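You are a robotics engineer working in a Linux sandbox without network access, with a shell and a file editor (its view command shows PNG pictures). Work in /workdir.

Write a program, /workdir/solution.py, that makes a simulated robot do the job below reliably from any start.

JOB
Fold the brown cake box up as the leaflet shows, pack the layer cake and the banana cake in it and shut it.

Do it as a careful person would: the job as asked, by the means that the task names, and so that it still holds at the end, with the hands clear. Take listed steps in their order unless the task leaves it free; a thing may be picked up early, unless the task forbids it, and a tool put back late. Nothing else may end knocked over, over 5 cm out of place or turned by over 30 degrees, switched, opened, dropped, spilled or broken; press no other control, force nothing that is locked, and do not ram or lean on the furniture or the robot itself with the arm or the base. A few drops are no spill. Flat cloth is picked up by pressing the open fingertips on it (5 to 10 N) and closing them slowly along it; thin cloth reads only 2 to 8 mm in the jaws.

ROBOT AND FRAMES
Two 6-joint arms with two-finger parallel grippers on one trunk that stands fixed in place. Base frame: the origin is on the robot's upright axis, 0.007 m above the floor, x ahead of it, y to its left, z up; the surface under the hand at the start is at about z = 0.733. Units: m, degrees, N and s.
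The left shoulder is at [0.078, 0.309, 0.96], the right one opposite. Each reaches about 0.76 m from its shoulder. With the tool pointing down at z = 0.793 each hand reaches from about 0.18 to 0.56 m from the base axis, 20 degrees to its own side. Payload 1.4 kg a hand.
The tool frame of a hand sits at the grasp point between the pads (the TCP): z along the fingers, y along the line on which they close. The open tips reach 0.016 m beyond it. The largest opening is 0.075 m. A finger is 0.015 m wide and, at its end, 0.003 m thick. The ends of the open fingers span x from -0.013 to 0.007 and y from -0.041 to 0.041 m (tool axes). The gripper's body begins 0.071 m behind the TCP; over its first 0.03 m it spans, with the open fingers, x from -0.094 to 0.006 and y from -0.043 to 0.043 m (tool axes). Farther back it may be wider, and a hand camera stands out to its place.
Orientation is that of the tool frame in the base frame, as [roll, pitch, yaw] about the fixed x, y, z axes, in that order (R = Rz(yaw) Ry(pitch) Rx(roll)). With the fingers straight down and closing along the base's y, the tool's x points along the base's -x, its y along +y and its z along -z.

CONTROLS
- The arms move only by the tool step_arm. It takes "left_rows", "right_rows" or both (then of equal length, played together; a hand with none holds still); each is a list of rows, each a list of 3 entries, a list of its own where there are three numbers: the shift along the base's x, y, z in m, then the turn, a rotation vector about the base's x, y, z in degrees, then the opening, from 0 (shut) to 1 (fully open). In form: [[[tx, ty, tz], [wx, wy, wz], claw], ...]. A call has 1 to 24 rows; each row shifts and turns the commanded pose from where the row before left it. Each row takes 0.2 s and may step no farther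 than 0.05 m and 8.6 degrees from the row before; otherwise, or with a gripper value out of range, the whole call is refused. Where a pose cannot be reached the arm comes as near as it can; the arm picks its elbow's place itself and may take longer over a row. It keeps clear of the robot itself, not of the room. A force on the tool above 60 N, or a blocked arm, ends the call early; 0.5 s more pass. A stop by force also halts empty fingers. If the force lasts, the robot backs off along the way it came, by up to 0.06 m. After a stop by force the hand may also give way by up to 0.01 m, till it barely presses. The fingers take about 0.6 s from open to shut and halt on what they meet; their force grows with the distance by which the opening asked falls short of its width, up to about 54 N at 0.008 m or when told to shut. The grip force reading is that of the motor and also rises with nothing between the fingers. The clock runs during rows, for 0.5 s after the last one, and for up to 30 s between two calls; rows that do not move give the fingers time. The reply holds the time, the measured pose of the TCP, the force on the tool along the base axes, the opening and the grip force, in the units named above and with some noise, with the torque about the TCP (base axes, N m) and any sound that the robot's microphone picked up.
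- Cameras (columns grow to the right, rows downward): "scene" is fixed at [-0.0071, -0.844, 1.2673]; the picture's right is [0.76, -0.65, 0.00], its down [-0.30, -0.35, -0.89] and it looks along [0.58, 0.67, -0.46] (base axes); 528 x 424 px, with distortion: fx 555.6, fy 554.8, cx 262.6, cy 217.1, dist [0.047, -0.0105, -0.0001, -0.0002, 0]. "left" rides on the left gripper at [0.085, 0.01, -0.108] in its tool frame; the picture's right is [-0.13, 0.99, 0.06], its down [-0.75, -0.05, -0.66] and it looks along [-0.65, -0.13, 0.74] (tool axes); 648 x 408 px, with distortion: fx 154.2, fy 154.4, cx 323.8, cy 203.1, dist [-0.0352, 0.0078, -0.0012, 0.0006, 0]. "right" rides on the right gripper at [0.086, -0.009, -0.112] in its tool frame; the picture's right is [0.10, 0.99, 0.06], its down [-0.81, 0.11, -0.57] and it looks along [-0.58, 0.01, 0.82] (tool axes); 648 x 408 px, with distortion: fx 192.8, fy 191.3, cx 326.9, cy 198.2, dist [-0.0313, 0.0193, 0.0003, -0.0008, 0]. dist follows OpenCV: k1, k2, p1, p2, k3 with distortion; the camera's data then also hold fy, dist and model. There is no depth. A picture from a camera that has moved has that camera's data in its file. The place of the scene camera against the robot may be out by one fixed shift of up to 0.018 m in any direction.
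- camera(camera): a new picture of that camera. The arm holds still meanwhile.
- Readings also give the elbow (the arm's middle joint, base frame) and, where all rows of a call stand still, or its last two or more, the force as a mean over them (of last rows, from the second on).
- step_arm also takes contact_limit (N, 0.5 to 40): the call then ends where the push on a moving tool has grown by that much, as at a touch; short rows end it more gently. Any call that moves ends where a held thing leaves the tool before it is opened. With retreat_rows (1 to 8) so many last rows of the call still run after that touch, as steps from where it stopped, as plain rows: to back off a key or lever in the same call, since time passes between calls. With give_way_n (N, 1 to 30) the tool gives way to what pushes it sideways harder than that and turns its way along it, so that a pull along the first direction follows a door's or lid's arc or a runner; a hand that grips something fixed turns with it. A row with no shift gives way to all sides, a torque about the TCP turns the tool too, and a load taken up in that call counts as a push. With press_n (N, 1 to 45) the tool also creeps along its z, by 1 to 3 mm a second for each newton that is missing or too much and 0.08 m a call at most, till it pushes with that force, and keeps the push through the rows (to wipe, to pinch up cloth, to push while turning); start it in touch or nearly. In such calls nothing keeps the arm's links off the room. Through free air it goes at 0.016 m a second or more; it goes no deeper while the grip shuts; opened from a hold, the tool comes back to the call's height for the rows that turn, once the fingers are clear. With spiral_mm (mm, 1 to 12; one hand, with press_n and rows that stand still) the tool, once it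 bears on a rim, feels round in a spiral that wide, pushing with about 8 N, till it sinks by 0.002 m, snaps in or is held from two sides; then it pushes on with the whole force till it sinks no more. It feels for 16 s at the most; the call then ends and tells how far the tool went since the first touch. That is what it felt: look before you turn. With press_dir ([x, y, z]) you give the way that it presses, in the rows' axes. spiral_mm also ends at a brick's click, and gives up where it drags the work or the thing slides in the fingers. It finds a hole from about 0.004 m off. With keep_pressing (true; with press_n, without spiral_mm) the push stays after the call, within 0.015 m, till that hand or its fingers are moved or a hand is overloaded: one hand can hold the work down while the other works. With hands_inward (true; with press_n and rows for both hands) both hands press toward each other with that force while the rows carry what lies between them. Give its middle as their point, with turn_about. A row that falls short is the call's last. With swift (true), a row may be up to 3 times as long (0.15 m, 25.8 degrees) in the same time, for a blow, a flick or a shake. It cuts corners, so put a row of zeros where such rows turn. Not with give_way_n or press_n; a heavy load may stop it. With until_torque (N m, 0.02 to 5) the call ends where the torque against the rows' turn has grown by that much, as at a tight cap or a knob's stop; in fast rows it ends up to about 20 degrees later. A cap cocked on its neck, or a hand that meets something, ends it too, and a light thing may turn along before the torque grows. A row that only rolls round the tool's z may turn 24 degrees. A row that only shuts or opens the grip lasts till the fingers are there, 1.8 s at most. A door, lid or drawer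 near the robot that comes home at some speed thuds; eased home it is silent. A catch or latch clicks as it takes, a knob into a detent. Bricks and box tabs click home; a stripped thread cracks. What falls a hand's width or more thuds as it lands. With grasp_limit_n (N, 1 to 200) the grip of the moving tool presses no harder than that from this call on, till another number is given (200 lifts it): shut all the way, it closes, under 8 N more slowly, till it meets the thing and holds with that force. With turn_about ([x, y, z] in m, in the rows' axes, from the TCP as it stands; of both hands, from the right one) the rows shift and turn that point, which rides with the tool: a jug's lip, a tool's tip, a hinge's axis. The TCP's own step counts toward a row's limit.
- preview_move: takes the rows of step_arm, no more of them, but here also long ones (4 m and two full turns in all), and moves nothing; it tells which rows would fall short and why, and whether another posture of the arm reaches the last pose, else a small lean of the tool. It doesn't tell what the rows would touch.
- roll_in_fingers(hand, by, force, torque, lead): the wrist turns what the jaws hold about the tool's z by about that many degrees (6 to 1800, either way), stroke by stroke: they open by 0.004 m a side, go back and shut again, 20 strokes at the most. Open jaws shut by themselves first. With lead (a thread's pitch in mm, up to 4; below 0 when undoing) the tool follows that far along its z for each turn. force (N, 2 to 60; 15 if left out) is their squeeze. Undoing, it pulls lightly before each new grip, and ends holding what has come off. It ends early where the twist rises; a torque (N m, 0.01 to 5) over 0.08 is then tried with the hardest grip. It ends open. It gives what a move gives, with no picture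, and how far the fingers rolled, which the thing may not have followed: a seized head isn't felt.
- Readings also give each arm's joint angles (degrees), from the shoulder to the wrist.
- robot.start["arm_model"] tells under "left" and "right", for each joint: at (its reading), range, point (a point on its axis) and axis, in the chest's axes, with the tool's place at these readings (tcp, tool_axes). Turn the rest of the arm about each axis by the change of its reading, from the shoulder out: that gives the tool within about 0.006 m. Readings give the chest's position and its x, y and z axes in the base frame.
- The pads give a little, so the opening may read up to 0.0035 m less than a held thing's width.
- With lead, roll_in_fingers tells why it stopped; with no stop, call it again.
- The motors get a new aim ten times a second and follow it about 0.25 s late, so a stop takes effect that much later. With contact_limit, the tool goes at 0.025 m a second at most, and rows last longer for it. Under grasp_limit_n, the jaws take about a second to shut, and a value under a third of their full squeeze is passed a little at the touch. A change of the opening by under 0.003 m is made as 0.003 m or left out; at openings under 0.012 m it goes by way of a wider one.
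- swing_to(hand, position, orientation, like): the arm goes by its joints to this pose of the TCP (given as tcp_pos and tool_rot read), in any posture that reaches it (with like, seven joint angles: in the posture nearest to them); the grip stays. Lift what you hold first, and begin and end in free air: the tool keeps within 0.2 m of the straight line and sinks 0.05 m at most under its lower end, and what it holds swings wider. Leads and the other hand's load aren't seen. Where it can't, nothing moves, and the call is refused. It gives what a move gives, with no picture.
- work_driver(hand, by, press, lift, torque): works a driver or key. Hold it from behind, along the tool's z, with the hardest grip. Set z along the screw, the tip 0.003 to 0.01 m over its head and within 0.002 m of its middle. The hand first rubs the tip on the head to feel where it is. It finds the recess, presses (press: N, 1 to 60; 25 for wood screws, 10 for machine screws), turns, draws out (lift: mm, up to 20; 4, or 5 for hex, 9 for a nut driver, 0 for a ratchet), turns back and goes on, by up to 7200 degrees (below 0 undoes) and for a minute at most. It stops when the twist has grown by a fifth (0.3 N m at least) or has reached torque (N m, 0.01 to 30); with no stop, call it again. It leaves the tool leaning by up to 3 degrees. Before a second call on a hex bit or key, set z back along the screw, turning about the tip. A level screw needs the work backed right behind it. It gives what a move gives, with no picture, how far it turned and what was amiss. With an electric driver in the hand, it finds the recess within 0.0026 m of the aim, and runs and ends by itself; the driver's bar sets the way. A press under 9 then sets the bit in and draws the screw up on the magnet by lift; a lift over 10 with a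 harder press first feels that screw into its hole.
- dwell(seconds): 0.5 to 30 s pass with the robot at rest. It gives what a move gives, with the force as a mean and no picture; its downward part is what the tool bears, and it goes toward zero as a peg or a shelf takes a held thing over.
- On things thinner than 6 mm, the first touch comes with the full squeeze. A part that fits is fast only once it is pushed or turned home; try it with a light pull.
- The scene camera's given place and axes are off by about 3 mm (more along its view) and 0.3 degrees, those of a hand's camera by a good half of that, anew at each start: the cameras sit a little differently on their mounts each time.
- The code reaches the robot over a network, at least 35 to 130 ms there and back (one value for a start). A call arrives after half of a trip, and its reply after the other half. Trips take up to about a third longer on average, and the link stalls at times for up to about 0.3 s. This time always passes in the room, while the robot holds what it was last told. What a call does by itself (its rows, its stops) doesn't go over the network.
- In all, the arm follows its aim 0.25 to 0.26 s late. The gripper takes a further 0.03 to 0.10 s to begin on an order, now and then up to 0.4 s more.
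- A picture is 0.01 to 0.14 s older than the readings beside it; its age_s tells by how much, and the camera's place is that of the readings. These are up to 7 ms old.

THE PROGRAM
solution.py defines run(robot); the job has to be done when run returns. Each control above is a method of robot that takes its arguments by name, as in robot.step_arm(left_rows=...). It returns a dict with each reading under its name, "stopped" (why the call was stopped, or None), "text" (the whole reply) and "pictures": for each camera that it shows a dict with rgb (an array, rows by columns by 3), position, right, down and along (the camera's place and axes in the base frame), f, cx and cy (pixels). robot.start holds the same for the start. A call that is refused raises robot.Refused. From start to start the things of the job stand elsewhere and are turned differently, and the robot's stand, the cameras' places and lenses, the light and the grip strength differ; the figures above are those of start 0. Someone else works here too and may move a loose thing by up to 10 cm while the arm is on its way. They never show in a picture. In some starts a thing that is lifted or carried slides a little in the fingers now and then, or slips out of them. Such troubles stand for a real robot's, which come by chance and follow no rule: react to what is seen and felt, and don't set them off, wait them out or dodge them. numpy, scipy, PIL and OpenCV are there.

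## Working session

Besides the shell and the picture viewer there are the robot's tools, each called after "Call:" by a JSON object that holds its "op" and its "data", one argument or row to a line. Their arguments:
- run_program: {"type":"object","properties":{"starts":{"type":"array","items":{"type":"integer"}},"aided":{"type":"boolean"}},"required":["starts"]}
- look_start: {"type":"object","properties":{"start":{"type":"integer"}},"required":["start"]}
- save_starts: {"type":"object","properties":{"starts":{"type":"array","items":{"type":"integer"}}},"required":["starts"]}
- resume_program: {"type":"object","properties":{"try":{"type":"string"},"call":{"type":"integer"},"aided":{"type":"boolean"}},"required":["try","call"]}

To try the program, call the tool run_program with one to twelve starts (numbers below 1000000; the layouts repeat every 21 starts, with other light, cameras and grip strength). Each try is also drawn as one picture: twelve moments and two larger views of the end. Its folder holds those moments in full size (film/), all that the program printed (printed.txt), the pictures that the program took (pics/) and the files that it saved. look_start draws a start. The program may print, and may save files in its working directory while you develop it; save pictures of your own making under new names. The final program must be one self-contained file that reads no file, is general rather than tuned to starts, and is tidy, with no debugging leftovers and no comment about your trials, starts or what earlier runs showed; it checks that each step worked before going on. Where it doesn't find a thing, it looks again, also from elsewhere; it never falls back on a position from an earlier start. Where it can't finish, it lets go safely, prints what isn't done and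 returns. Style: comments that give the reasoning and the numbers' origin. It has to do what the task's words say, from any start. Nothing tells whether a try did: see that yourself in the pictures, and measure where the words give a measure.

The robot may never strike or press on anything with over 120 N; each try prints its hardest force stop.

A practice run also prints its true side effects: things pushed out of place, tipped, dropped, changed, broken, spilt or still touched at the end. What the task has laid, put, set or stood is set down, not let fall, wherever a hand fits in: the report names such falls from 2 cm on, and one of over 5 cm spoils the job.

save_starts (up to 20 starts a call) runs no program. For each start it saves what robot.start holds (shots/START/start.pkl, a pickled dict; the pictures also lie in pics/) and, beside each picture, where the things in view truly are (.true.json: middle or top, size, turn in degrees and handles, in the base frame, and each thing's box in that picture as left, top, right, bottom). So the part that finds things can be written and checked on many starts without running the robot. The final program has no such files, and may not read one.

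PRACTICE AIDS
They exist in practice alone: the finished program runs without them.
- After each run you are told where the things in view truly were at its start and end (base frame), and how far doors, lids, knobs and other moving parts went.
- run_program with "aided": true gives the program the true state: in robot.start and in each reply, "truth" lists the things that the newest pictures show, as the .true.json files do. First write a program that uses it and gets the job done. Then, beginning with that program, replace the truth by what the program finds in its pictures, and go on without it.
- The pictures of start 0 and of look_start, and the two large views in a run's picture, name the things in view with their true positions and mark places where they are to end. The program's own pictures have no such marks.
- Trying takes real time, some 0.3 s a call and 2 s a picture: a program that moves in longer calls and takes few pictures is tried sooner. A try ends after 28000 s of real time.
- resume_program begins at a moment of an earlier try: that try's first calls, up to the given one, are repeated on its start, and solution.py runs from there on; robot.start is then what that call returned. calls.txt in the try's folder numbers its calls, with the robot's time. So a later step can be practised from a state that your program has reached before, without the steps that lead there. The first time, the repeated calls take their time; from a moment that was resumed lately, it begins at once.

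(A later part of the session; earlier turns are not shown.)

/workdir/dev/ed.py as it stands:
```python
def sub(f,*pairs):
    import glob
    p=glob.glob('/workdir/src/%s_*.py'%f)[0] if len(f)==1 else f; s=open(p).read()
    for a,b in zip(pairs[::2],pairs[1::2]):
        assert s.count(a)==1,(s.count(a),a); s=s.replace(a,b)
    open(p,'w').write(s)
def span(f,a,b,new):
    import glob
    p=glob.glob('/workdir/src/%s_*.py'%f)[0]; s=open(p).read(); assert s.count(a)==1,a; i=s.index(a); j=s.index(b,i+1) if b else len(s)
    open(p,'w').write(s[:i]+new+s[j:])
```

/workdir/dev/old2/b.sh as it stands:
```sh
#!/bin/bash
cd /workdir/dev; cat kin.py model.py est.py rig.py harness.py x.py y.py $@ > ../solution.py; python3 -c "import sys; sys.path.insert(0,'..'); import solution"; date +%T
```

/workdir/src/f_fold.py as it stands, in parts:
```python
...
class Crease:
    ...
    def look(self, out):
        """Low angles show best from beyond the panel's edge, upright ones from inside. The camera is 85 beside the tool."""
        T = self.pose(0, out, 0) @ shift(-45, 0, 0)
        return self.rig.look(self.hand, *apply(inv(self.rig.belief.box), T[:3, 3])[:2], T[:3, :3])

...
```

```bash
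cd /workdir; cat src/g_cakes.py
```

```text
# ---------------------------------------------------------------- handling the cakes

def cake_grips(pitches, offsets=(0,), rolls=(0,), skews=(0,)):
    """Grips across a cake's width, in its frame, the plainest first. Leaning along the cake (pitch) costs nothing but
    room, till the camera nears the table at 45 degrees. Leaning across it (roll), the upper fingertip meets its side
    only up to 25 degrees."""
    grips = []
    for pitch, offset, roll, skew, turn in itertools.product(pitches, offsets, rolls, skews, (0, 180)):
        G = placed(rot(EZ, turn + skew) @ rot(EX, roll) @ rot(EY, -pitch) @ DOWN, np.array([offset, 0, 11 + 0.4 * abs(roll)]))
        if apply(G, CAMERA_LUMP)[:, 2].min() > 15 + 0.5 * abs(roll):
            grips.append((abs(pitch - 3) + abs(offset) / 2 + 15 * bool(offset) + 4 * abs(roll) + 4 * abs(skew), G))
    return [G for _, G in sorted(grips, key=lambda grip: grip[0])]


PLAIN_GRIPS = cake_grips(range(-10, 36, 5))  # with these the gripper's body clears the box's walls
# Held gently, a cake turns out of the jaws unless they take it squarely by its middle. So the other grips only drag it.
LIFTING_GRIPS = cake_grips(range(-20, 46, 5), (0, -8, 8))
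DRAGGING_GRIPS = cake_grips((0, 15, 30, 40, 45), range(-40, 41, 20), (0, -10, 10, -18, 18, -25, 25), (0, -12, 12))
HAND_CLOUD = np.vstack([np.linspace(a, b, 5) for lump in hand_shapes(JAWS) + [CAMERA_LUMP] for a, b in itertools.combinations(lump, 2)])


def clears(T, frame, size):
    """Whether the hand keeps 8 mm off a block that stands on a frame."""
    return (np.abs(apply(inv(frame) @ T, HAND_CLOUD)) > np.multiply(size, (0.5, 0.5, 1)) + 8).any(1).all()


def first_grip(rig, cake, grips, *frames, margin=3):
    """The first of the grips that the left hand can make at all of these places of a cake, and just above them."""
    box = rig.belief.box, (2 * HALF_U, 2 * HALF_V, WALL * sind(rig.belief.folds["far side"]))
    blocks = [box] + [(other.frame, other.size) for other in others(rig, cake)]

    def possible(F, T):
        if room(solve("left", T)) < margin - 4 or rig.left.room(T, shift(0, 0, 40) @ T) < margin:  # the quick test first
            return False
        return in_box(rig, F) or all(clears(T, *block) for block in blocks)

    return next((G for G in grips if all(possible(F, F @ G) for F in frames)), None)


def others(rig, cake):
    return [other for other in rig.cakes.values() if other.name != cake.name]


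def in_box(rig, frame):
    return (np.abs(apply(inv(rig.belief.box), frame[:3, 3])[:2]) < (HALF_U, HALF_V)).all()


def distance_between(a, b):
    return norm(a[:, None] - b).min()


def in_the_way(cake):
    """Whether it lies where the left hand is to work, almost flat and up to 345 before the box's middle; or so near
    the box's last place that the open hand would not get round it."""
    rim = cake.rim()[:, :2]
    return (rim < np.add(FRONT_SPOT, (115, 345))).all(1).any() or (rim < np.add(LID_SPOT, (130, 135))).all(1).any()


def survey(rig, names):
    """Finds these cakes on the table, looking from more places as needed. Gives the pictures."""
    # The fingers hide what lies straight beyond them, so the hand looks sideways and has the far table beside them.
    places = [(510, 90, -66), (540, 270, -85), (520, 200, 100), (420, 0, -45), (540, 330, 85), (470, 360, -85), (500, 40, 90)]
    missing, views = list(names), []
    for i in tries(12, "the " + " or the ".join(names) + " cannot be found"):
        x, y, yaw = places[i % len(places)]
        point = np.array([x, y, 0.0])
        rig.left.overlook(point, rig.left.facing(point, yaw, -15), 220)
        views.append(rig.view("left"))
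        for name in missing[:] if i > 1 else ():
            cake, sureness = find_cake(rig.belief, views[-3:], name)  # older pictures may show it where it no longer is
            if sureness > 0.76 - 0.03 * i:
                rig.cakes[name] = cake
                missing.remove(name)
            elif sureness > 0.2 and i % 3 == 2:  # closer looks at what may be it, from both sides because of glare
                places[i + 1:i + 1] = [(*cake.numbers[:2], side) for side in (70, -70)]
        if not missing:
            return views


def bare_table(rig, views, cake):
    """The grid's cells that some picture shows as even grey, and those that this cake will leave free."""
    bare = np.zeros(GRID.shape[:2], bool)
    for view in views:
        light = np.log(view.rgb.sum(-1) + 24)
        uneven = cv2.morphologyEx(light, cv2.MORPH_GRADIENT, np.ones((3, 3))) > 0.12
        free = np.float32((norm(view.hue) < 0.12) & ~uneven) + cake.patch(view, inv(rig.belief.camera(view)), 25)
        bare |= np.multiply(*from_above(rig.belief, view, free, cake.numbers[2])) > 0.5
    return bare


def layout(rig, cake):
    """Points around all else that is known to be on the table."""
    frames = rig.belief.frames(rig.belief.x)
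    return np.vstack([other.rim(0) for other in others(rig, cake)] + [apply(frames[name], RIMS[name]) for name in PANELS])


def clutter(bare, cake):
    """The share of the ground under and around a cake that is not seen to be bare."""
    points = np.vstack([cake.rim(0, margin) for margin in range(-20, 16, 5)])
    return 1 - bare[tuple(np.int32(np.round((points - GRID[0, 0])[:, :2] / CELL)).T)].mean()


def liftable(rig, cake):
    return [G for G in LIFTING_GRIPS if first_grip(rig, cake, [G], cake.frame) is not None]


def parking(rig, cake, bare):
    """A grip to lift the cake by, and a place for it: out of the way, on bare table, and easy to take it from."""
    grips = liftable(rig, cake)
    # The way from the arm to the other cake has to stay free, too.
    lanes = [other.rim(0) + t * (foot("left") - other.frame[:3, 3]) * (1, 1, 0) for other in others(rig, cake) for t in (0.07, 0.14)]
    taken, spots = np.vstack([layout(rig, cake)] + lanes), []
    for x, y, turn in itertools.product(range(580, 641, 10), range(140, 321, 15), (0, -20, 20)) if grips else ():
        spot = Cake(cake.name, x, y, cake.numbers[2], bearing(*(x, y) - foot("left")[:2]) + turn, cake.numbers[4] + 12)
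        if norm((spot.frame - cake.frame)[:2, 3]) > 20 and not in_the_way(spot) and (gap := distance_between(spot.rim(0), taken)) > 25:
            # Low y keeps off the table's end, and leaves room beside it for the other cake.
            spots.append((3000 * clutter(bare, spot) + 2 * x + y + abs(turn) - 3 * min(gap, 45), spot.frame))
    for (_, F), turn in itertools.product(sorted(spots, key=lambda spot: spot[0]), (0, 180)):
        handy = first_grip(rig, cake, PLAIN_GRIPS[-6:-2], F, margin=3.5) is not None  # even if it lands a little off
        if handy and (G := first_grip(rig, cake, grips, F @ pose(rot(EZ, turn)))) is not None:
            return G, F @ pose(rot(EZ, turn))


def dragging(rig, cake, bare):
    """A grip and a short way over bare table, in the cake's frame, that bring it within easy reach. Swinging it about
    a point of its long axis comes first, since that works even if it is loose in the jaws."""
    taken, ways = layout(rig, cake), []
    least = min(15, distance_between(cake.rim(0), taken) - 2)
    for pivot, turn, pull in itertools.product((0, -60, 60, -150, 150), range(-90, 91, 15), range(-90, 91, 15)):
        way = [shift(pivot, 0, 0) @ pose(rot(EZ, t * turn)) @ shift(t * pull - pivot, 0, 0) for t in np.linspace(0.2, 1, 5)]
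        swept = [cake.moved(cake.frame @ step) for step in way]
        if first_grip(rig, cake, PLAIN_GRIPS[-2:], swept[-1].frame) is not None:
            if min(distance_between(place.rim(0), taken) for place in swept) > least:
                effort = norm(way[-1][:3, 3]) + abs(pull) + abs(turn) / 2 + 40 * in_the_way(swept[-1])
                ways.append((effort + 300 * sum(clutter(bare, place) for place in swept), way))
    for margin in (3, 2):  # near full stretch the hand falls short, but the open jaws make up for some of it
        grips = [G for G in DRAGGING_GRIPS if first_grip(rig, cake, [G], cake.frame, margin=margin) is not None][:12]
        for _, way in sorted(ways, key=lambda way: way[0])[:60]:
            if (G := first_grip(rig, cake, grips, *[cake.frame @ step for step in way], margin=margin)) is not None:
                return G, way


def raking(rig, cake):
    """For a cake beyond all grips: poses that hook the shut fingers 14 deep behind its nearer end and draw that in by 50.
    Leaning gives them the reach, and up to 60 degrees the cake slides rather than let them ride over it."""
    end = min(apply(cake.frame, [(-38, 0, 0), (38, 0, 0)]), key=lambda point: norm(point - foot("left")))
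    away = unit((end - foot("left")) * (1, 1, 0))
    if distance_between(cake.rim(0) - 30 * away, layout(rig, cake)) > 25:
        edge = end + away * cake.size[1] / 2 / np.abs(away @ cake.frame[:3, :3]).max() + (cake.size[2] - 14) * EZ
        for margin, lean, yaw in itertools.product((2, 1), range(39, 61, 3), (108, -108)):
            slope = sind(lean + 9) / cosd(lean + 9)  # a finger's back tapers by 9 degrees
            way = [placed(rig.left.facing(end, yaw, -lean), edge + (14 * slope + 8) * away),
                   placed(rig.left.facing(end, yaw, 12 - lean), edge - 36 * away)]
            if rig.left.room(*way) > margin:
                return way


def holds(hand, width):
    """Whether the jaws have a cake of this width. Empty, they read up to 0.3 N."""
    return hand.width > width - 8 and hand.squeeze > 0.6


def grip_gently(hand, width, wary, squeeze):
    """Closes in on a cake, which may be met from the opening `wary` on, till the jaws press it with about this force."""
    # A force limit is passed at the touch, so the jaws go by width instead, and press with 6 N for each mm that they
    # fall short. But they step by 3 mm at the least. So near the cake they go back by 5 before each two steps, which
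    # takes them 1 mm farther. A step is asked for as 2.2 mm, so that one cut short by the cake prompts no other.
    touches = 0
    for _ in range(45):
        hand.move(gap=min(hand.width - 2.2, hand.gap - 0.2))  # an order that is the same as the last is ignored
        touches += hand.squeeze > 1.5
        if hand.squeeze > squeeze or touches > 6:
            return
        if hand.width < width - 7:
            break
        if hand.width < wary + 3 or hand.squeeze > 1:
            hand.move(gap=hand.width + (4 if touches and squeeze > 5 else 5))  # 1 mm never gives much over 5 N
            hand.move(gap=hand.width - 2.2)
    raise Upset


def take_cake(rig, cake, grip, squeeze):
    """Takes a last look from just above the cake, in case it has been moved, and grips it. Gives where it lies."""
    hand = rig.left
    hand.travel(shift(0, 0, 36) @ cake.frame @ grip, JAWS)
    view = rig.view(hand.name)
    if in_box(rig, cake.frame):
        seen, quality = fit_packed(rig.belief, view, cake)
    else:
        seen, quality = fit_cake(rig.belief, [view], cake, (4, 4, 0, 3, 0))
    change, sight = seen.numbers - cake.numbers, unit((cake.frame - rig.belief.camera(view))[:3, 3])
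    if sight[2] > -0.7:  # a grazing view tells where the cake is, but not how far off
        change[:3] -= sight * (sight @ change[:3])
    if quality < 0.1 or norm(change) > 18:
        raise Upset
    frame, width, (skew, _, roll) = Cake(cake.name, *cake.numbers + change).frame, cake.size[1], np.abs(grip[:3, 1])
    hand.move(shift(0, 0, 36) @ frame @ grip, width + 18 if in_box(rig, frame) else JAWS)
    if not hand.lower(frame @ grip):
        raise Upset
    wary = width + 4 + 25 * (skew + roll)  # 25 mm is about how long and how wide the fingers lie against it
    # Leaning jaws sink till the lower finger is on the table, so that the upper one gets well down the cake's side.
    hand.move(shift(0, 0, -30 * roll) @ hand.goal, min(hand.gap, wary + 7))
    grip_gently(hand, width, wary, squeeze)
    return frame


def leave_cake(rig, cake, frame):
    rig.left.move(gap=rig.left.width + (10 if in_box(rig, frame) else 16), push=NONE)
    rig.left.move(shift(0, 0, 60) @ rig.left.goal, speed=80)
    rig.cakes[cake.name] = cake.moved(frame)


def carry_cake(rig, cake, grip, target, height):
    """Takes a cake to a target at this height and sets it down; or back where it lay, if something is in the way."""
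    # It dents from 7 N on. Under 3 N lifts it as a rule, so only pads that have lost a cake twice get more than 4.5.
    hand, home = rig.left, take_cake(rig, cake, grip, 4.5 if rig.slips < 2 else 5.8)
    hand.move(shift(0, 0, 14) @ hand.goal, speed=60)
    hand.settle(9)
    for frame in (target, home):
        hand.travel(shift(0, 0, height) @ frame @ grip, height=height + 8)
        if not holds(hand, cake.size[1]):
            rig.slips += 1
            break
        if hand.lower(frame @ grip):
            hand.move(push=-2 * EZ)  # so that it bears on the ground before the jaws open
            return leave_cake(rig, cake, frame)
    raise Upset


def drag_cake(rig, cake, grip, way):
    hand, home = rig.left, take_cake(rig, cake, grip, 3)
    hand.move([home @ step @ inv(home) @ hand.goal for step in way], speed=40)
    leave_cake(rig, cake, home @ way[-1])


def rake_cake(rig, hooked, drawn):
    rig.left.travel(shift(0, 0, 25) @ hooked, 0, 50)
    rig.left.settle(3)
    rig.left.lower(hooked)
    rig.left.move(drawn, speed=40)
    rig.left.move(shift(0, 0, 40) @ drawn, speed=80)


def put_aside(rig, cake, views):
    """Lifts a cake to a better place, or drags it nearer if it is too far off for that. Gives whether there was a way."""
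    bare = bare_table(rig, views, cake)
    with attempt(rig.left):
        if plan := parking(rig, cake, bare):
            line = np.linspace(cake.frame[:3, 3], plan[1][:3, 3], 20)
            carry_cake(rig, cake, *plan, 12 if all(distance_between(line, other.rim(0)) > 80 for other in others(rig, cake)) else 44)
        elif not liftable(rig, cake) and (plan := dragging(rig, cake, bare)):
            drag_cake(rig, cake, *plan)
        elif not liftable(rig, cake) and (plan := raking(rig, cake)):
            rake_cake(rig, *plan)
    return bool(plan)


def make_room(rig, names=CAKES):
    """Moves the cakes that lie in the way of the folding, or too far off for a plain grip."""
    for _ in tries(12, "the cakes do not stay out of the way"):
        views = survey(rig, names)
        cakes = [rig.cakes[name] for name in names]
        due = [cake for cake in cakes if in_the_way(cake) or first_grip(rig, cake, PLAIN_GRIPS, cake.frame) is None]
        if not due:
            return rig.left.rest()
        # Lifting clears the way for dragging, and the farther cake takes up the spare room. Where there is none, even
        # a cake that lies well has to move over.
        order = sorted(cakes, key=lambda cake: (cake not in due, not liftable(rig, cake), -cake.numbers[0]))
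        if not any(put_aside(rig, cake, views) for cake in order):
            raise Failed("the cakes cannot be put out of the way")


def pack(rig, name, v):
    """Lays a cake across the box at v, and sees that it lies clear of where the wings and the flap go in."""
    hand = rig.left

    def meant(turn=0):
        return Cake(name, *apply(rig.belief.box, (0, v, CARD / 2)), rig.belief.place[3] + turn, rig.cakes[name].numbers[4])

    for i in tries(9, f"the {name} does not get into the box"):
        for u, v, height in ((0, 30, 120), (-40, 50, 160))[:i + 1]:  # once it may be there, a miss calls for a second look
            rig.look(hand, u, v, height=height)
            cake, contrast = fit_packed(rig.belief, rig.views[0], meant())
            if packed := i and contrast > 0.55:
                break
        if not packed:
            slide_box(hand, LID_SPOT)
            views, cake = survey(rig, [name]), rig.cakes[name]
        elif (np.abs(apply(inv(meant().frame), cake.rim())[:, :2]) < (78, 34)).all():
            rig.cakes[name] = cake
            return
        targets = meant().frame, meant(180).frame
        if plan := next(((G, T) for G in PLAIN_GRIPS for T in targets if first_grip(rig, cake, [G], cake.frame, T) is not None), None):
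            with attempt(hand):
                carry_cake(rig, cake, *plan, 12 if in_box(rig, cake.frame) else 70)
        elif not in_box(rig, cake.frame):
            if cake.numbers[1] < 160:  # someone has pushed it behind the box
                slide_box(hand, np.subtract(LID_SPOT, (0, 120)))
            put_aside(rig, cake, views)
            make_room(rig, [name])
```

```bash
cd /workdir/dev; python3 - <<'E'
import sys; sys.path.insert(0,'/workdir/dev')
from ed import sub
sub('g', """        for u, v, height in ((0, 30, 120), (-40, 50, 160))[:i + 1]:  # once it may be there, a miss calls for a second look
            rig.look(hand, u, v, height=height)
""", """        for *point, height in ((0, 30, 120), (-40, 50, 160))[:i + 1]:  # once it may be there, a miss calls for a second look
            rig.look(hand, *point, height=height)
""")
E
cat b.sh; cat ck.py; cat ckpt.py | cut -c1-200 | head -5; ls ../runs | tail -14; ./py s.py 097 | sed 's/{[^}]*}//g' | cut -c1-220 | head -60
```

```text
#!/bin/bash
# b.sh [final | extra files]: builds solution.py, with the development harness unless "final"
cd /workdir/dev; if [ "$1" = final ]; then cat ../src/[a-y]_*.py; else cat ../src/[a-y]_*.py harness.py $@; fi > ../solution.py; python3 -c "import sys; sys.path.insert(0,'..'); import solution"; date +%T
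"""ck.py LAST RUN:CALL ...: writes ckpt.py with the program's last saved states up to these calls."""
import sys,glob,pickle,base64,zlib
o={}
for a in sys.argv[2:]:
    run,c=a.split(':'); d=sorted(glob.glob('/workdir/runs/%s*'%run))[0]; S=pickle.load(open(d+'/states.pkl','rb'))[0]; c=max(k for k in S if k<=int(c)); print(d,c,'step',pickle.loads(S[c])['step'])
    o[pickle.load(open(d+'/log.pkl','rb'))[c][2]['time_s']]=c,base64.b64encode(zlib.compress(S[c]))
open('/workdir/dev/ckpt.py','w').write('LAST = %s\nBLOB = %r\n'%(sys.argv[1],o))
LAST = 4
BLOB = {606.4: (378, b'eJyMvAc01n38P2zvVZTMjBSKUPb1uaxKRsgmsvdeGZGVmURmojJCGmSTz5dsITNSKSqrUPYoebqvj/M8/+fX75znue5zbucOl1vndd7v1/s1vmFkaZlZRIRXSKpgApmPr51nqgZZAqmHvX1qwkF3PzfPQFELGw9vO1E3P1dfJytvb6vA1
095_start82
096_start77
097_start105
097_start78
097_start81
097_start83
097_start85
097_start86
097_start87
097_start88
097_start89
097_start90
097_start91
097_start92
== 097_start105 cal66 1,2,3,0 carr:ban604,302,750,0 carr:lay599,167,750,0 s16 s27 U66 s17 s28 U64 U85 P87 s88 s88 click roll:FR=90 TO=80 IN=99 s19 s30 U64 P101 s18 s29 U66 P96 s18 U66 {693 right hand out of reach, : row 
== 097_start78 cal70 -1,2,0,0 <42 no lay66> carr:ban601,167,751,0 <89 no lay51> carr:lay614,254,751,0 s15 s26 U66 s16 s20 s24 U66 U85 P85 <352 71,93 -1,3,1> <384 71,96 1,1,0> s3 click roll:FR=90 IN=98 s18 s30 U66 P103 s-
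== 097_start81 cal60 11,2,-2,1 carr:ban592,193,762,0 carr:lay589,297,762,0 s16 s26 U66 s12 s21 s28 U63 U85 P85 s0 click roll:FR=90 IN=98 <496 100,74 -6,-2,-1> s- <508 100,79 -6,-2,-1> s16 <520 100,77 -5,-3,-1> s27 <537 9
== 097_start83 cal92 -5,6,3,0 carr:ban607,161,747,0 carr:lay610,264,747,0 s15 s24 U65 s15 s24 U64 U86 P85 s2 s2 click roll:FR=90 TO=82 IN=97 box417,-18,733,1 s18 s28 U64 P102 s17 s28 U66 P97 <635 91,92 -1,-5,0> s18 s29 U
== 097_start85 cal93 -3,-1,1,0 carr:lay599,204,764,0 carr:ban604,323,764,0 s11 s20 s29 U65 s16 s24 U64 U87 P84 P88 s0 s87 click roll:FR=90 IN=97 s16 s26 U65 P100 s17 s26 U66 P97 s16 s27 U65 {707 right hand out of reach, 
== 097_start86 cal93 2,4,0,0 carr:lay614,136,757,0 carr:ban602,267,757,0 s14 s25 U61 s18 s28 U65 U86 P86 s88 s88 click roll:TO=80 IN=99 s12 s26 U66 P101 s18 U60 P98 <641 89,95 -6,-4,1> s18 <655 78,93 -5,1,1> s33 U66 lift
== 097_start87 cal97 0,1,1,0 carr:ban596,245,759,0 carr:ban595,273,759,0 s16 s22 U56 s17 s28 U64 U87 P82 P89 s88 s88 click roll:TO=81 IN=98 s19 s32 U66 P100 s17 U66 P98 s17 s32 U65 {707 right hand out of reach, : row 14 
== 097_start88 cal96 3,3,-1,1 carr:ban593,273,763,0 carr:lay598,168,763,0 s15 s24 U64 s16 s25 U65 U86 P86 s1 s1 click roll:FR=90 IN=99 s19 s30 U64 P101 s17 s26 U63 P96 s17 s27 U66 lift:LI=3 FL=66 <770 95,95,86 -1,-2,0> <
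== 097_start89 cal79 -4,7,0,1 carr:lay605,281,759,0 carr:ban602,162,759,0 s16 s26 U66 s15 s25 U66 U85 P85 s88 click roll:FR=90 IN=97 s17 s27 U63 P102 s16 s28 U66 P94 <658 69,100 1,-4,-1> s16 s28 U66 lift:LI=4 FL=66 <737 
== 097_start90 cal89 -5,-11,1,-1 <41 no ban51> s14 s24 U64 s16 s23 s27 <132 0,39,97 0,2,1 fs~19 fbe~8> s30 U63 U86 U88 P83 P87 <283 no ban49> s0 s0 click roll:FR=90 IN=97 <414 98,53 2,5,0> s17 s27 U64 P99 <490 95,53 1,6,
== 097_start91 cal83 -4,5,1,0 carr:ban606,160,761,0 carr:lay608,266,761,0 {148 right hand out of reach, : row 14 (row 14: the arm would meet the robot's body; short by 0.01 m and 1.0 d s17 {162 right hand out of reach, :
== 097_start92 cal95 9,1,2,0 carr:lay590,184,748,0 s16 s27 U64 s17 s28 U66 U86 P88 s88 s88 click roll:TO=81 IN=98 s19 s30 U65 P99 s18 U60 P97 s17 s29 U66 lift:LI=3 FL=66 <625 98,96,92 0,-1,0> <630 lay q22 -133,-161,15> c
```

```bash
cd /workdir; cat src/i_run.py; cat src/e_rig.py
```

```text
# ---------------------------------------------------------------- the job

# The folds follow the leaflet's order. The cakes lie side by side with a finger's room between them and the walls.
STEPS = [
    ("find the box", find_box),
    ("make room for folding", make_room),
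    ("fold up the sides", fold_sides),
    ("fold in the ears", fold_ears),
    ("roll and lock the front wall", fold_front),
    ("fold the wings and the flap", fold_wings_and_flap),
    ("raise the back wall and the lid", raise_lid),
    ("pack the layer cake", lambda rig: pack(rig, "layer cake", -37)),
    ("pack the banana cake", lambda rig: pack(rig, "banana cake", 28)),
    ("shut the box", shut),
]


def run(robot):
    rig, left_to_do = Rig(robot), list(STEPS)
    try:
        while left_to_do:
            left_to_do[0][1](rig)
            left_to_do.pop(0)
        print("The box is folded, packed and shut.")
    except (Failed, robot.Refused) as why:
        print(f"Stopped, because {why}. Not done:", ", ".join(name for name, _ in left_to_do))
        for hand in rig.hands:
            with suppress(Failed, robot.Refused):
                hand.let_go()
    for hand in rig.hands:
        with suppress(Failed, robot.Refused):
            hand.rest(240 if left_to_do else CLEAR)


# ---------------------------------------------------------------- moving

# The joints are springs, so a push is made by ordering a hand beyond its goal. All three figures come from comparing
# orders, readings and pictures under load.
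STIFFNESS = np.array([80e3, 80e3, 80e3, 10e3, 10e3, 10e3])  # N mm a radian
FRICTION = np.array([0.06, 0.22, 0.1, 0.08, 0.1, 0.1])  # degrees by which a joint comes to rest behind its order
FLEX = 0.15  # the links give by this share of the joints' give, unseen by the motors
MOST_GIVE = 24  # degrees; from about 28 on, the robot takes a joint for blocked and backs off
CLEAR = 75  # travelling height of a hand's lowest point; the walls stand 55 high


class Upset(Failed):
    """A move was stopped or missed its hold. The step may be tried again after a new look."""


def tries(count, what):
    """Numbers the tries at something, and gives up after the last."""
    yield from range(count)
    raise Failed(what)


@contextmanager
def attempt(*hands):
    """Frees the hands if the moves within are upset."""
    try:
        yield
    except Upset:
        for hand in hands:
            with suppress(Upset):
                hand.let_go()


class Hand:
    """One arm, steered by where its tool truly is and by the push that it should exert at its point of contact."""

    def __init__(self, rig, name):
        self.rig, self.name = rig, name
        self.command = self.goal = read_pose(name, rig.reply)
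        self.gap, self.push, self.contact = JAWS, NONE, TIP
        self.ordered, self.lead = read_joints(name, rig.reply), np.zeros(6)

    @property
    def width(self):
        return 1000 * self.rig.reply[self.name + "_grip_width"]

    @property
    def squeeze(self):
        return self.rig.reply[self.name + "_grip_force"]

    @property
    def tool(self):
        q = read_joints(self.name, self.rig.reply)
        return self.rig.belief.correction(self.name, q, slack=-FLEX * self.give(q, self.push)) @ read_pose(self.name, self.rig.reply)

    @property
    def miss(self):
        return apply(self.goal, self.contact) - apply(self.tool, self.contact)

    def levers(self, q):
        """How far the point of contact moves for a radian of each joint."""
        T, points, axes = chain(self.name, q)
        return np.cross(axes, apply(T, self.contact) - points)

    def give(self, q, push):
        return np.degrees(self.levers(q) @ push / STIFFNESS)

    def needed(self, limit):
        """The push that would take up most of what a loaded fingertip now misses its goal by."""
        J = self.levers(read_joints(self.name, self.rig.reply))
        push = self.push + 0.8 * np.linalg.solve(J.T @ (J / STIFFNESS[:, None]) + 0.7 * np.eye(3), self.miss)
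        return push * min(1, limit / (norm(push) + 1e-9))

    def joints_for(self, T):
        q = solve(self.name, T)
        for _ in range(2):
            q = solve(self.name, inv(self.rig.belief.correction(self.name, q)) @ T)
        return q

    def room(self, *poses):
        return min(room(self.joints_for(T)) for T in poses)

    def way_round(self, poses_for):
        """The jaws are alike, so each grip can be made two ways round (1 or -1). Gives the one that suits the joints."""
        return max((1, -1), key=lambda way: self.room(*poses_for(way)))

    def order(self, T, push):
        q = self.joints_for(T)
        if (q != np.clip(q, LOW, HIGH)).any():  # at a joint's stop the tilt gives way, not the fingertip's place
            tilted = chain(self.name, np.clip(q, LOW, HIGH))[0][:3, :3]
            q = solve(self.name, placed(tilted, apply(chain(self.name, q)[0], self.contact), self.contact))
        q = q + np.clip(self.give(q, push), -MOST_GIVE, MOST_GIVE)
        self.lead, self.ordered = np.clip(self.lead + 2 * (q - self.ordered), -FRICTION, FRICTION), q
        return chain(self.name, np.clip(q + self.lead, LOW, HIGH))[0]

    def rebase(self):
        """In free air, takes the measured pose for the ordered one, which cancels the arm's sag."""
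        self.command = chain(self.name, solve(self.name, read_pose(self.name, self.rig.reply)) + self.lead)[0]

    def move(self, path=None, gap=None, push=None, speed=150, **options):
        """Goes through poses, openings and pushes. Each is a list of waypoints, one value, or None to keep it."""
        legs = max(len(value) if isinstance(value, list) else 1 for value in (path, gap, push))
        lists = [value if isinstance(value, list) else [now if value is None else value] * legs
                 for value, now in ((path, self.goal), (gap, self.gap), (push, self.push))]
        steps = []
        for T, opening, force in zip(*lists):
            rows = max(1, norm((T - self.goal)[:3, 3]) / (0.2 * speed), norm(force - self.push) / 2.5,
                       norm(turn_between(self.goal, T)) / min(7.5, 0.08 * speed))
            steps += [(blend(self.goal, T, t), self.gap + t * (opening - self.gap), self.push + t * (force - self.push))
                      for t in np.linspace(0, 1, int(np.ceil(rows)) + 1)[1:]]
            self.goal, self.gap, self.push = T, opening, force
        self.play(steps, options)

    def rows_for(self, steps):
        """As many of the steps as fit in a call, as rows, and the step that each row belongs to."""
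        rows, owners = [], []
        for i, (T, gap, push) in enumerate(steps):
            order = self.order(T, push)
            stride, turn = (order - self.command)[:3, 3], turn_between(self.command, order)
            parts = 1 + int(max(norm(stride) / 49, norm(turn) / 8.5))
            if len(rows) + parts > 24:
                break
            rows += [[(stride / parts / 1000).tolist(), (turn / parts).tolist(), float(np.clip(gap / JAWS, 0, 1))]] * parts
            owners += [i] * parts
            self.command = order
        return rows, owners

    def play(self, steps, options):
        while steps:
            rows, owners = self.rows_for(steps)
            self.rig.take(self.rig.robot.step_arm(**{self.name + "_rows": rows}, **options))
            reply, done = self.rig.reply, owners[-1] + 1
            if reply["stopped"]:
                for hand in self.rig.hands:
                    hand.command = read_pose(hand.name, reply)
                if "left the tool" not in reply["stopped"]:
                    raise Upset(f"the {self.name} hand was stopped")
                # A card that turns in the jaws counts as having left them, which is harmless. But the stop drops
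                # the orders of both hands, so the other one has to take up its push again.
                if self.rig.other(self).push.any():
                    self.rig.other(self).move()
                row = re.search(r"row (\d+)", reply["stopped"])
                done = owners[min(int(row[1]), len(owners)) - 1 if row else -1]
            short = re.search(r"short by ([\d.]+) m", reply["text"])
            if short and float(short[1]) > 0.015:
                raise Upset(f"the {self.name} hand fell short")
            steps = steps[done:]

    def settle(self, within=1.5):
        """Repeats the order till the hand, in free air, is where it should be."""
        for _ in range(3):
            if norm(self.miss) > within:
                self.rebase()
                self.move()

    def lower(self, T):
        """Sinks to a pose in stages, each making up for the last one's miss. Gives whether nothing held it up."""
        start, stages = self.goal, 1 + int(norm((T - self.goal)[:3, 3]) / 12)
        for stage in range(stages):
            self.rebase()
            self.move(blend(start, T, (stage + 1) / stages), speed=35)
            if stage and self.miss[2] < -9:  # the first stage may only take up the joints' play
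                return False
        return True

    def raised(self, T, height):
        """The pose lifted until the whole hand is at least so high above the table."""
        lowest = apply(T, np.vstack(hand_shapes(JAWS) + [CAMERA_LUMP]))[:, 2].min()
        return shift(0, 0, max(0, self.rig.belief.place[2] + height - lowest)) @ T

    def travel(self, T, gap=None, height=CLEAR):
        """Goes up, across and down, each in a call of its own so that no corner is cut."""
        if self.push.any():
            self.move(push=NONE)
        self.contact = TIP
        A, B = self.raised(self.goal, height), self.raised(T, height)
        if A[2, 3] > self.goal[2, 3] + 1:
            self.move(A)
        self.rebase()
        # Across by the joints, so that the wrist turns the way that its stops allow.
        a, b = solve(self.name, A), solve(self.name, B)
        way = [self.raised(chain(self.name, q)[0], height) for q in np.linspace(a, b, int(np.abs(b - a).max() / 20) + 2)[1:-1]]
        self.move(way + [B], gap, speed=200)
        if B[2, 3] > T[2, 3]:
            self.settle(3)
            self.move(T, speed=120)

    def overlook(self, point, R, height=120):
        """Opens the hand above a point, or as near as the arm gets, so that its camera sees what lies around it."""
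        T = pose(R, (*point[:2], self.rig.belief.place[2] + height))
        easy = unit((point - foot(self.name)) * (1, 1, 0)) * 330 + foot(self.name)
        poses = [shift(*(easy - point)[:2] * t, 0) @ T for t in np.linspace(0, 1, 21)]
        self.travel(next((P for P in poses if self.room(P) > 3), poses[-1]), JAWS)

    def facing(self, point, yaw=0, pitch=0, roll=0):
        """Tool axes with the fingers down and the camera looking along the arm toward a point, or turned from there."""
        return rot(EZ, bearing(*(point - foot(self.name))[:2])) @ rot(EY, pitch) @ rot(EX, roll) @ rot(EZ, yaw) @ DOWN

    def rest(self, height=CLEAR):
        """Stands aside, with the camera turned toward the work."""
        side = SIDE[self.name]
        self.travel(pose(rot(EZ, -30 * side) @ DOWN, (320, 380 * side - 40, self.rig.belief.place[2] + 170)), JAWS, height)

    def let_go(self):
        """Drops all push, opens a little and draws the fingers back, from wherever the hand has got to."""
        self.goal, self.push = self.tool, NONE
        self.move(gap=min(JAWS, self.width + 14), grasp_limit_n=200)
        self.move(shift(0, 0, 15) @ self.goal @ shift(0, 0, -35), speed=80)


class Rig:
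    """The robot, its latest readings and the belief about the scene."""

    def __init__(self, robot):
        self.robot, self.reply, self.belief, self.heard = robot, robot.start, Belief(), ""
        self.belief.place[2] = TABLE_Z
        self.cakes, self.views, self.slips = {}, [], 0
        self.traction = 10  # the pull that the pinned blank is trusted to bear without sliding
        self.hands = self.left, self.right = Hand(self, "left"), Hand(self, "right")

    def other(self, hand):
        return self.right if hand is self.left else self.left

    def take(self, reply):
        self.reply = reply
        self.heard += str(reply.get("heard") or "")

    def dwell(self, seconds):
        self.take(self.robot.dwell(seconds=seconds))

    def view(self, name):
        return View(name, self.robot.camera(camera=name)["pictures"][name], self.reply)

    def at(self, fingers, closing, point, at=TIP):
        """The tool pose with its point `at` on a point of the box; the two directions are in the box's frame too."""
        return self.belief.box @ placed(aim(fingers, closing), np.asarray(point, float), at)

    def track(self, views):
        """Fits the box to pictures, the first of which must agree. Failing that, allows for its having been moved."""
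        moved = self.belief
        for turn in range(3):
            if turn == 2:
                moved = Belief(self.belief.x, self.belief.cov)
                moved.place[:] = self.belief.jostled(50).fitted(views, WIDE)[0].place
            fit, shares = moved.jostled(10).fitted(views[:1] if turn == 1 else views)
            if shares[0] > FITS:
                self.belief = fit
                return True
        return False

    def look(self, hand, u=0, v=0, R=None, height=120, helpers=("scene",)):
        """Measures the box from above its point (u, v), or else from elsewhere. Gives the creases' angles."""
        for du, dv, dz in ((0, 0, 0), (0, 0, 70), (-50, 60, 50), (30, -60, 30)):
            point = apply(self.belief.box, (u + du, v + dv, 0))
            with attempt(hand):
                hand.overlook(point, hand.facing(point) if R is None else R, height + dz)
            self.views = [self.view(camera) for camera in (hand.name, *helpers)]
            if self.track(self.views):
                return self.belief.folds
            R = None
        raise Failed("the box does not look as it should")
```

```bash
cd /workdir/dev; grep -n "STEP\|CARRY" ../runs/097_start78/notes.txt | sed 's/LEFT //g; s/<[^>]*>//g' | cut -c1-160 | head -30; echo; grep -n "STEP\|CARRY\|slip\|Upset\|UPSET" ../runs/097_start83/notes.txt | sed 's/LEFT //g; s/<[^>]*>//g' | cut -c1-200 | tail -30; cat harness.py | head -80
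```

```text
2:[140]  CARRY:b:p25r0o0>600,170  grip 48.2/46.0+0 4.9N carry_cake: ban601,167,751,0  CARRY:l:p25r0o0>610,260  grip 47.8/46.0+0 4.8N carry_cake: lay614,254,751,
43:[734] CARRY:l:p25r0o0>461,32  grip 48.0/46.0+0 5.2N carry_cake: lay461,31,754,0    #7 done
45:[800] CARRY:b:p25r0o0>464,34  grip 48.0/46.0+0 5.0N carry_cake:      
46:[859] CARRY:b:p25r0o0>459,53  grip 48.2/45.7+0 4.7N carry_cake: TO=90 IN=89     
47:[924] CARRY:b:p20r0o0>459,54  grip 47.8/46.3+0 5.2N carry_cake:      
48:[943] CARRY:b:p25r0o0>459,54  UPSET( carry_cake@935)     ban662,186,751,0
49:[1002] CARRY:b:p35r0o0>459,53  grip 48.2/46.0+0 4.6N carry_cake:      
50:[1059] CARRY:b:p35r0o0>460,54  grip 47.8/45.3+0 4.7N carry_cake: ban658,191,751,0     
51:[1122] CARRY:b:p35r0o0>460,54  grip 48.2/46.3+0 5.1N carry_cake:      
52:[1179] CARRY:b:p35r0o0>459,54  grip 48.0/45.3+0 4.6N carry_cake:      
53:[1230] CARRY:b:p35r0o0>460,54  grip 48.2/45.3+0 5.5N carry_cake: ban653,195,751,0 FAILED the banana cake does not get into the box 

2:[143] CARRY:b:p30r0o0>600,170  grip 47.6/45.3+0 4.9N carry_cake: ban607,161,747,0 CARRY:l:p20r0o0>600,275  grip 47.9/46.3+0 4.9N carry_cake: lay610,264,747,0  #1 done
41:[775] CARRY:l:p20r0o0>465,32  grip 47.7/45.7+0 4.6N carry_cake: lay470,26,750,0    #7 done
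43:[841] CARRY:b:p20r0o0>467,35  grip 47.6/46.0+0 4.6N carry_cake:      
44:[904] CARRY:b:p20r0o0>463,52  grip 47.5/46.0+0 5.5N carry_cake: ban602,158,747,0     
45:[967] CARRY:b:p20r0o0>465,53  grip 47.6/46.0+0 5.0N carry_cake:      
46:[986] CARRY:b:p20r0o0>466,56  UPSET( carry_cake@978)     ban670,133,747,0
47:[1052] CARRY:b:p35r0o0>465,55  grip 47.6/45.7+0 5.4N carry_cake:      
48:[1133] CARRY:b:p35r0o0>468,57  grip 47.7/46.3+0 5.4N carry_cake: box477,0,733,-3 lay477,31,750,0      BA=37 lay450,34,750,0
49:[1201] CARRY:b:p35r0o0>467,55  grip 47.7/46.0+0 5.2N carry_cake:      
50:[1275] CARRY:b:p35r0o0>466,55  grip 47.9/46.0+0 4.9N carry_cake: lay456,33,750,0 ban664,132,747,0      
51:[1325] CARRY:b:p35r0o0>468,55  grip 47.9/46.0+0 4.6N UPSET( carry_cake@1323) FAILED the banana cake does not get into the box box482,-9,733,-1 lay461,28,750,0

import pickle, traceback, time, sys, base64, zlib
TK = {'near side':'right side','far side':'left side','near front ear':'right front ear','far front ear':'left front ear','near back ear':'right back ear','far back ear':'left back ear',
      'front':'front wall','top':'wall top','inner':'inner wall','back':'back wall','lid':'lid','near wing':'right lid wing','far wing':'left lid wing','flap':'lid flap'}
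SH = {k: ''.join(w[0] for w in k.split()) if ' ' in k else k[:2].upper() for k in TK}
class Rec:
    def __init__(self, robot):
        self.r = robot; self.start = robot.start; self.Refused = robot.Refused
        self.log = [('start', {}, robot.start)]; self.th = {}; self.see(robot.start)
    def see(self, out):
        self.now = {x['name'].replace('brown cake box ', ''): x for x in out.get('truth', [])}; self.th.update(self.now)
    def __getattr__(self, name):
        def f(**kw):
            if len(self.log) > 2500: raise RuntimeError("too many calls")
            out = getattr(self.r, name)(**kw); self.see(out)
            small = dict(out, pictures={k: dict(p, rgb=cv2.imencode('.png', np.asarray(p['rgb']))[1]) for k, p in out.get('pictures', {}).items()})
            self.log.append((name, kw, small))
            for l in out['text'].split('\n'):
                if name != 'camera' and not l.startswith(('left_', 'right_', 'chest', 'time_s', 'stops so')) and 'joints allow' not in l:
                    OUT.append('LEFT' if 'left the tool' in l else '{%d %s}' % (call(), re.sub(r'approached as far as the arm can|\(the readings.*|\(1 is at the shoulder\)', '', l)[:150]))
            return out
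        return f
NOTES, OUT, STATES, LOOKS, FIRST, BLOB, REC, RIG, OFF, SHOWN, STEP, LAST, MOCK = [], [], {}, {}, 0, None, None, None, np.zeros(4), {}, 0, 99, False
def call(): return FIRST + len(REC.log) - 1
def f0(a): return ','.join('%.0f' % (x + 0.0) for x in np.round(np.ravel(a)) + 0.0)
def note(*a):
    NOTES.append('[%d] ' % call() + ' '.join(map(str, (*OUT, *a)))); OUT.clear()
def tplace(th):
    b = th['brown cake box']; yaw = (b['yaw'] + 360) % 360 - 180
    return np.r_[np.array(b['centre']) * 1000, yaw]
def tnow(k): return REC.th.get(TK[k], {}).get('now', 0)
def changes():
    o = ['%s=%.0f' % (SH[k], tnow(k)) for k in TK if abs(tnow(k) - SHOWN.get(k, 0)) > 2.5 and not SHOWN.update({k: tnow(k)})]
    b = REC.th.get('brown cake box')
    if b and (abs(tplace(REC.th) - SHOWN.get('box', 0)) > (6, 6, 3, 3)).any(): SHOWN['box'] = tplace(REC.th); o.append('box' + f0(SHOWN['box']) + (' t%d' % b['tilt'] if b['tilt'] else ''))
    for n in CAKES:
        c = REC.th.get(n)
        if c and abs(np.r_[np.array(c['centre']) * 1000, c['tilt']] - SHOWN.get(n, 0)).max() > 4: SHOWN[n] = np.r_[np.array(c['centre']) * 1000, c['tilt']]; o.append(n[:3] + f0(SHOWN[n]))
    return ' '.join(o)
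def save():
    STATES[call()] = pickle.dumps(dict(step=STEP, off=OFF, shown=SHOWN, x=RIG.belief.x, cov=RIG.belief.cov, heard=RIG.heard, cakes={k: c.numbers for k, c in RIG.cakes.items()},
                                       hands=[{k: v for k, v in vars(h).items() if k != 'rig'} for h in RIG.hands]))
def wrap(owner, name, before=None, after=None):
    get, put = (owner.__getitem__, owner.__setitem__) if isinstance(owner, dict) else (lambda n: getattr(owner, n), lambda n, v: setattr(owner, n, v))
    f = get(name)
    def g(*a, **k):
        if before: before(*a, **k)
        try: r = f(*a, **k)
        except Upset as e:
            if not hasattr(e, 'told'): e.told = 1; OUT.append('UPSET(%s %s@%d)' % (e, name, call()))
            raise
        if after: after(r, *a, **k)
        return r
    put(name, g)
def after_track(ok, rig, views):
    e = f0((rig.belief.place - tplace(REC.th) - OFF)[[0, 1, 3]]) if REC.th else f0(rig.belief.place[[0, 1, 3]])
    prior = dict(zip(CREASES, np.sqrt(np.diag(LOOKS[call()][1]))[54:]))
    bad = ['%s~%.0f' % (SH[k], a) for k, a in rig.belief.folds.items() if (abs(a - tnow(k)) > 2.5 or not REC.th) and prior[k] > 2.5]
    OUT.append('<%d %s%s %s>' % (call(), '' if ok else 'FAIL ', f0(100 * np.array(SHARES)), ' '.join([e] + bad)))
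SHARES = []
def before_track(rig, views): SHARES.clear(); LOOKS[call()] = (rig.belief.x.copy(), rig.belief.cov.copy())
def order_check(r, h, T, push):
    q = h.ordered; m = min((q - LOW).min(), (HIGH - q).min()); short = norm(chain(h.name, solve(h.name, inv(RIG.belief.correction(h.name, q)) @ T))[0][:3, 3] - (inv(RIG.belief.correction(h.name, q)) @ T)[:3, 3])
    if m < -2 or short > 2:
        w = [f.name for f in traceback.extract_stack() if f.name not in ('g', 'order_check', 'rows_for', 'play', 'move', 'settle')][-2:]
        k = 'LIMIT(%s J%d' % ('/'.join(w), 1 + np.minimum(q - LOW, HIGH - q).argmin()); v = max(-m, short)
        old = [o for o in OUT if str(o).startswith(k)]
        for o in old: v = max(v, float(o.split()[-1][:-1])); OUT.remove(o)
        OUT.append('%s %.0f)' % (k, v))
def instrument():
    G = globals()
    wrap(Belief, 'fitted', None, lambda r, *a, **k: SHARES.extend(r[1]))
    wrap(Rig, 'track', before_track, after_track); wrap(Rig, 'look', lambda *a, **k: save()); wrap(Hand, 'order', None, order_check); wrap(Hand, 'play')
    wrap(Rig, 'dwell', None, lambda r, rig, s: s > 2 and REC.th and OUT.append('(%s)' % changes()))
    for o, names in ((Crease, 'stroke bend press_over'), (Front, 'swing_up push_up set_top roll_in press_top'),
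                     (G, 'hold rake_cake drag_cake carry_cake hold_front lift_by_flap stand_back_wall push_lid tuck_flap')):
        for n in names.split(): wrap(o, n, None, lambda r, *a, n=n, **k: OUT.append('%s: %s' % (n, changes())))
    for n in 'fold_up fold_ear slide_box'.split(): wrap(G, n, None, lambda r, *a, n=n, **k: note(changes()))
    wrap(G, 'grip_gently', None, lambda r, h, w, y, f: OUT.append('grip %.1f/%.1f+%.0f %.1fN' % (h.width, w, y - w - 4, h.squeeze)))
    def gd(g): return 'p%.0fr%.0fo%.0f' % (np.degrees(np.arcsin(abs(g[0, 2]))), np.degrees(np.arcsin(abs(g[2, 1]))), apply(g, TIP)[0]) + 's' * int(abs(g[0, 1]) > .1)
```

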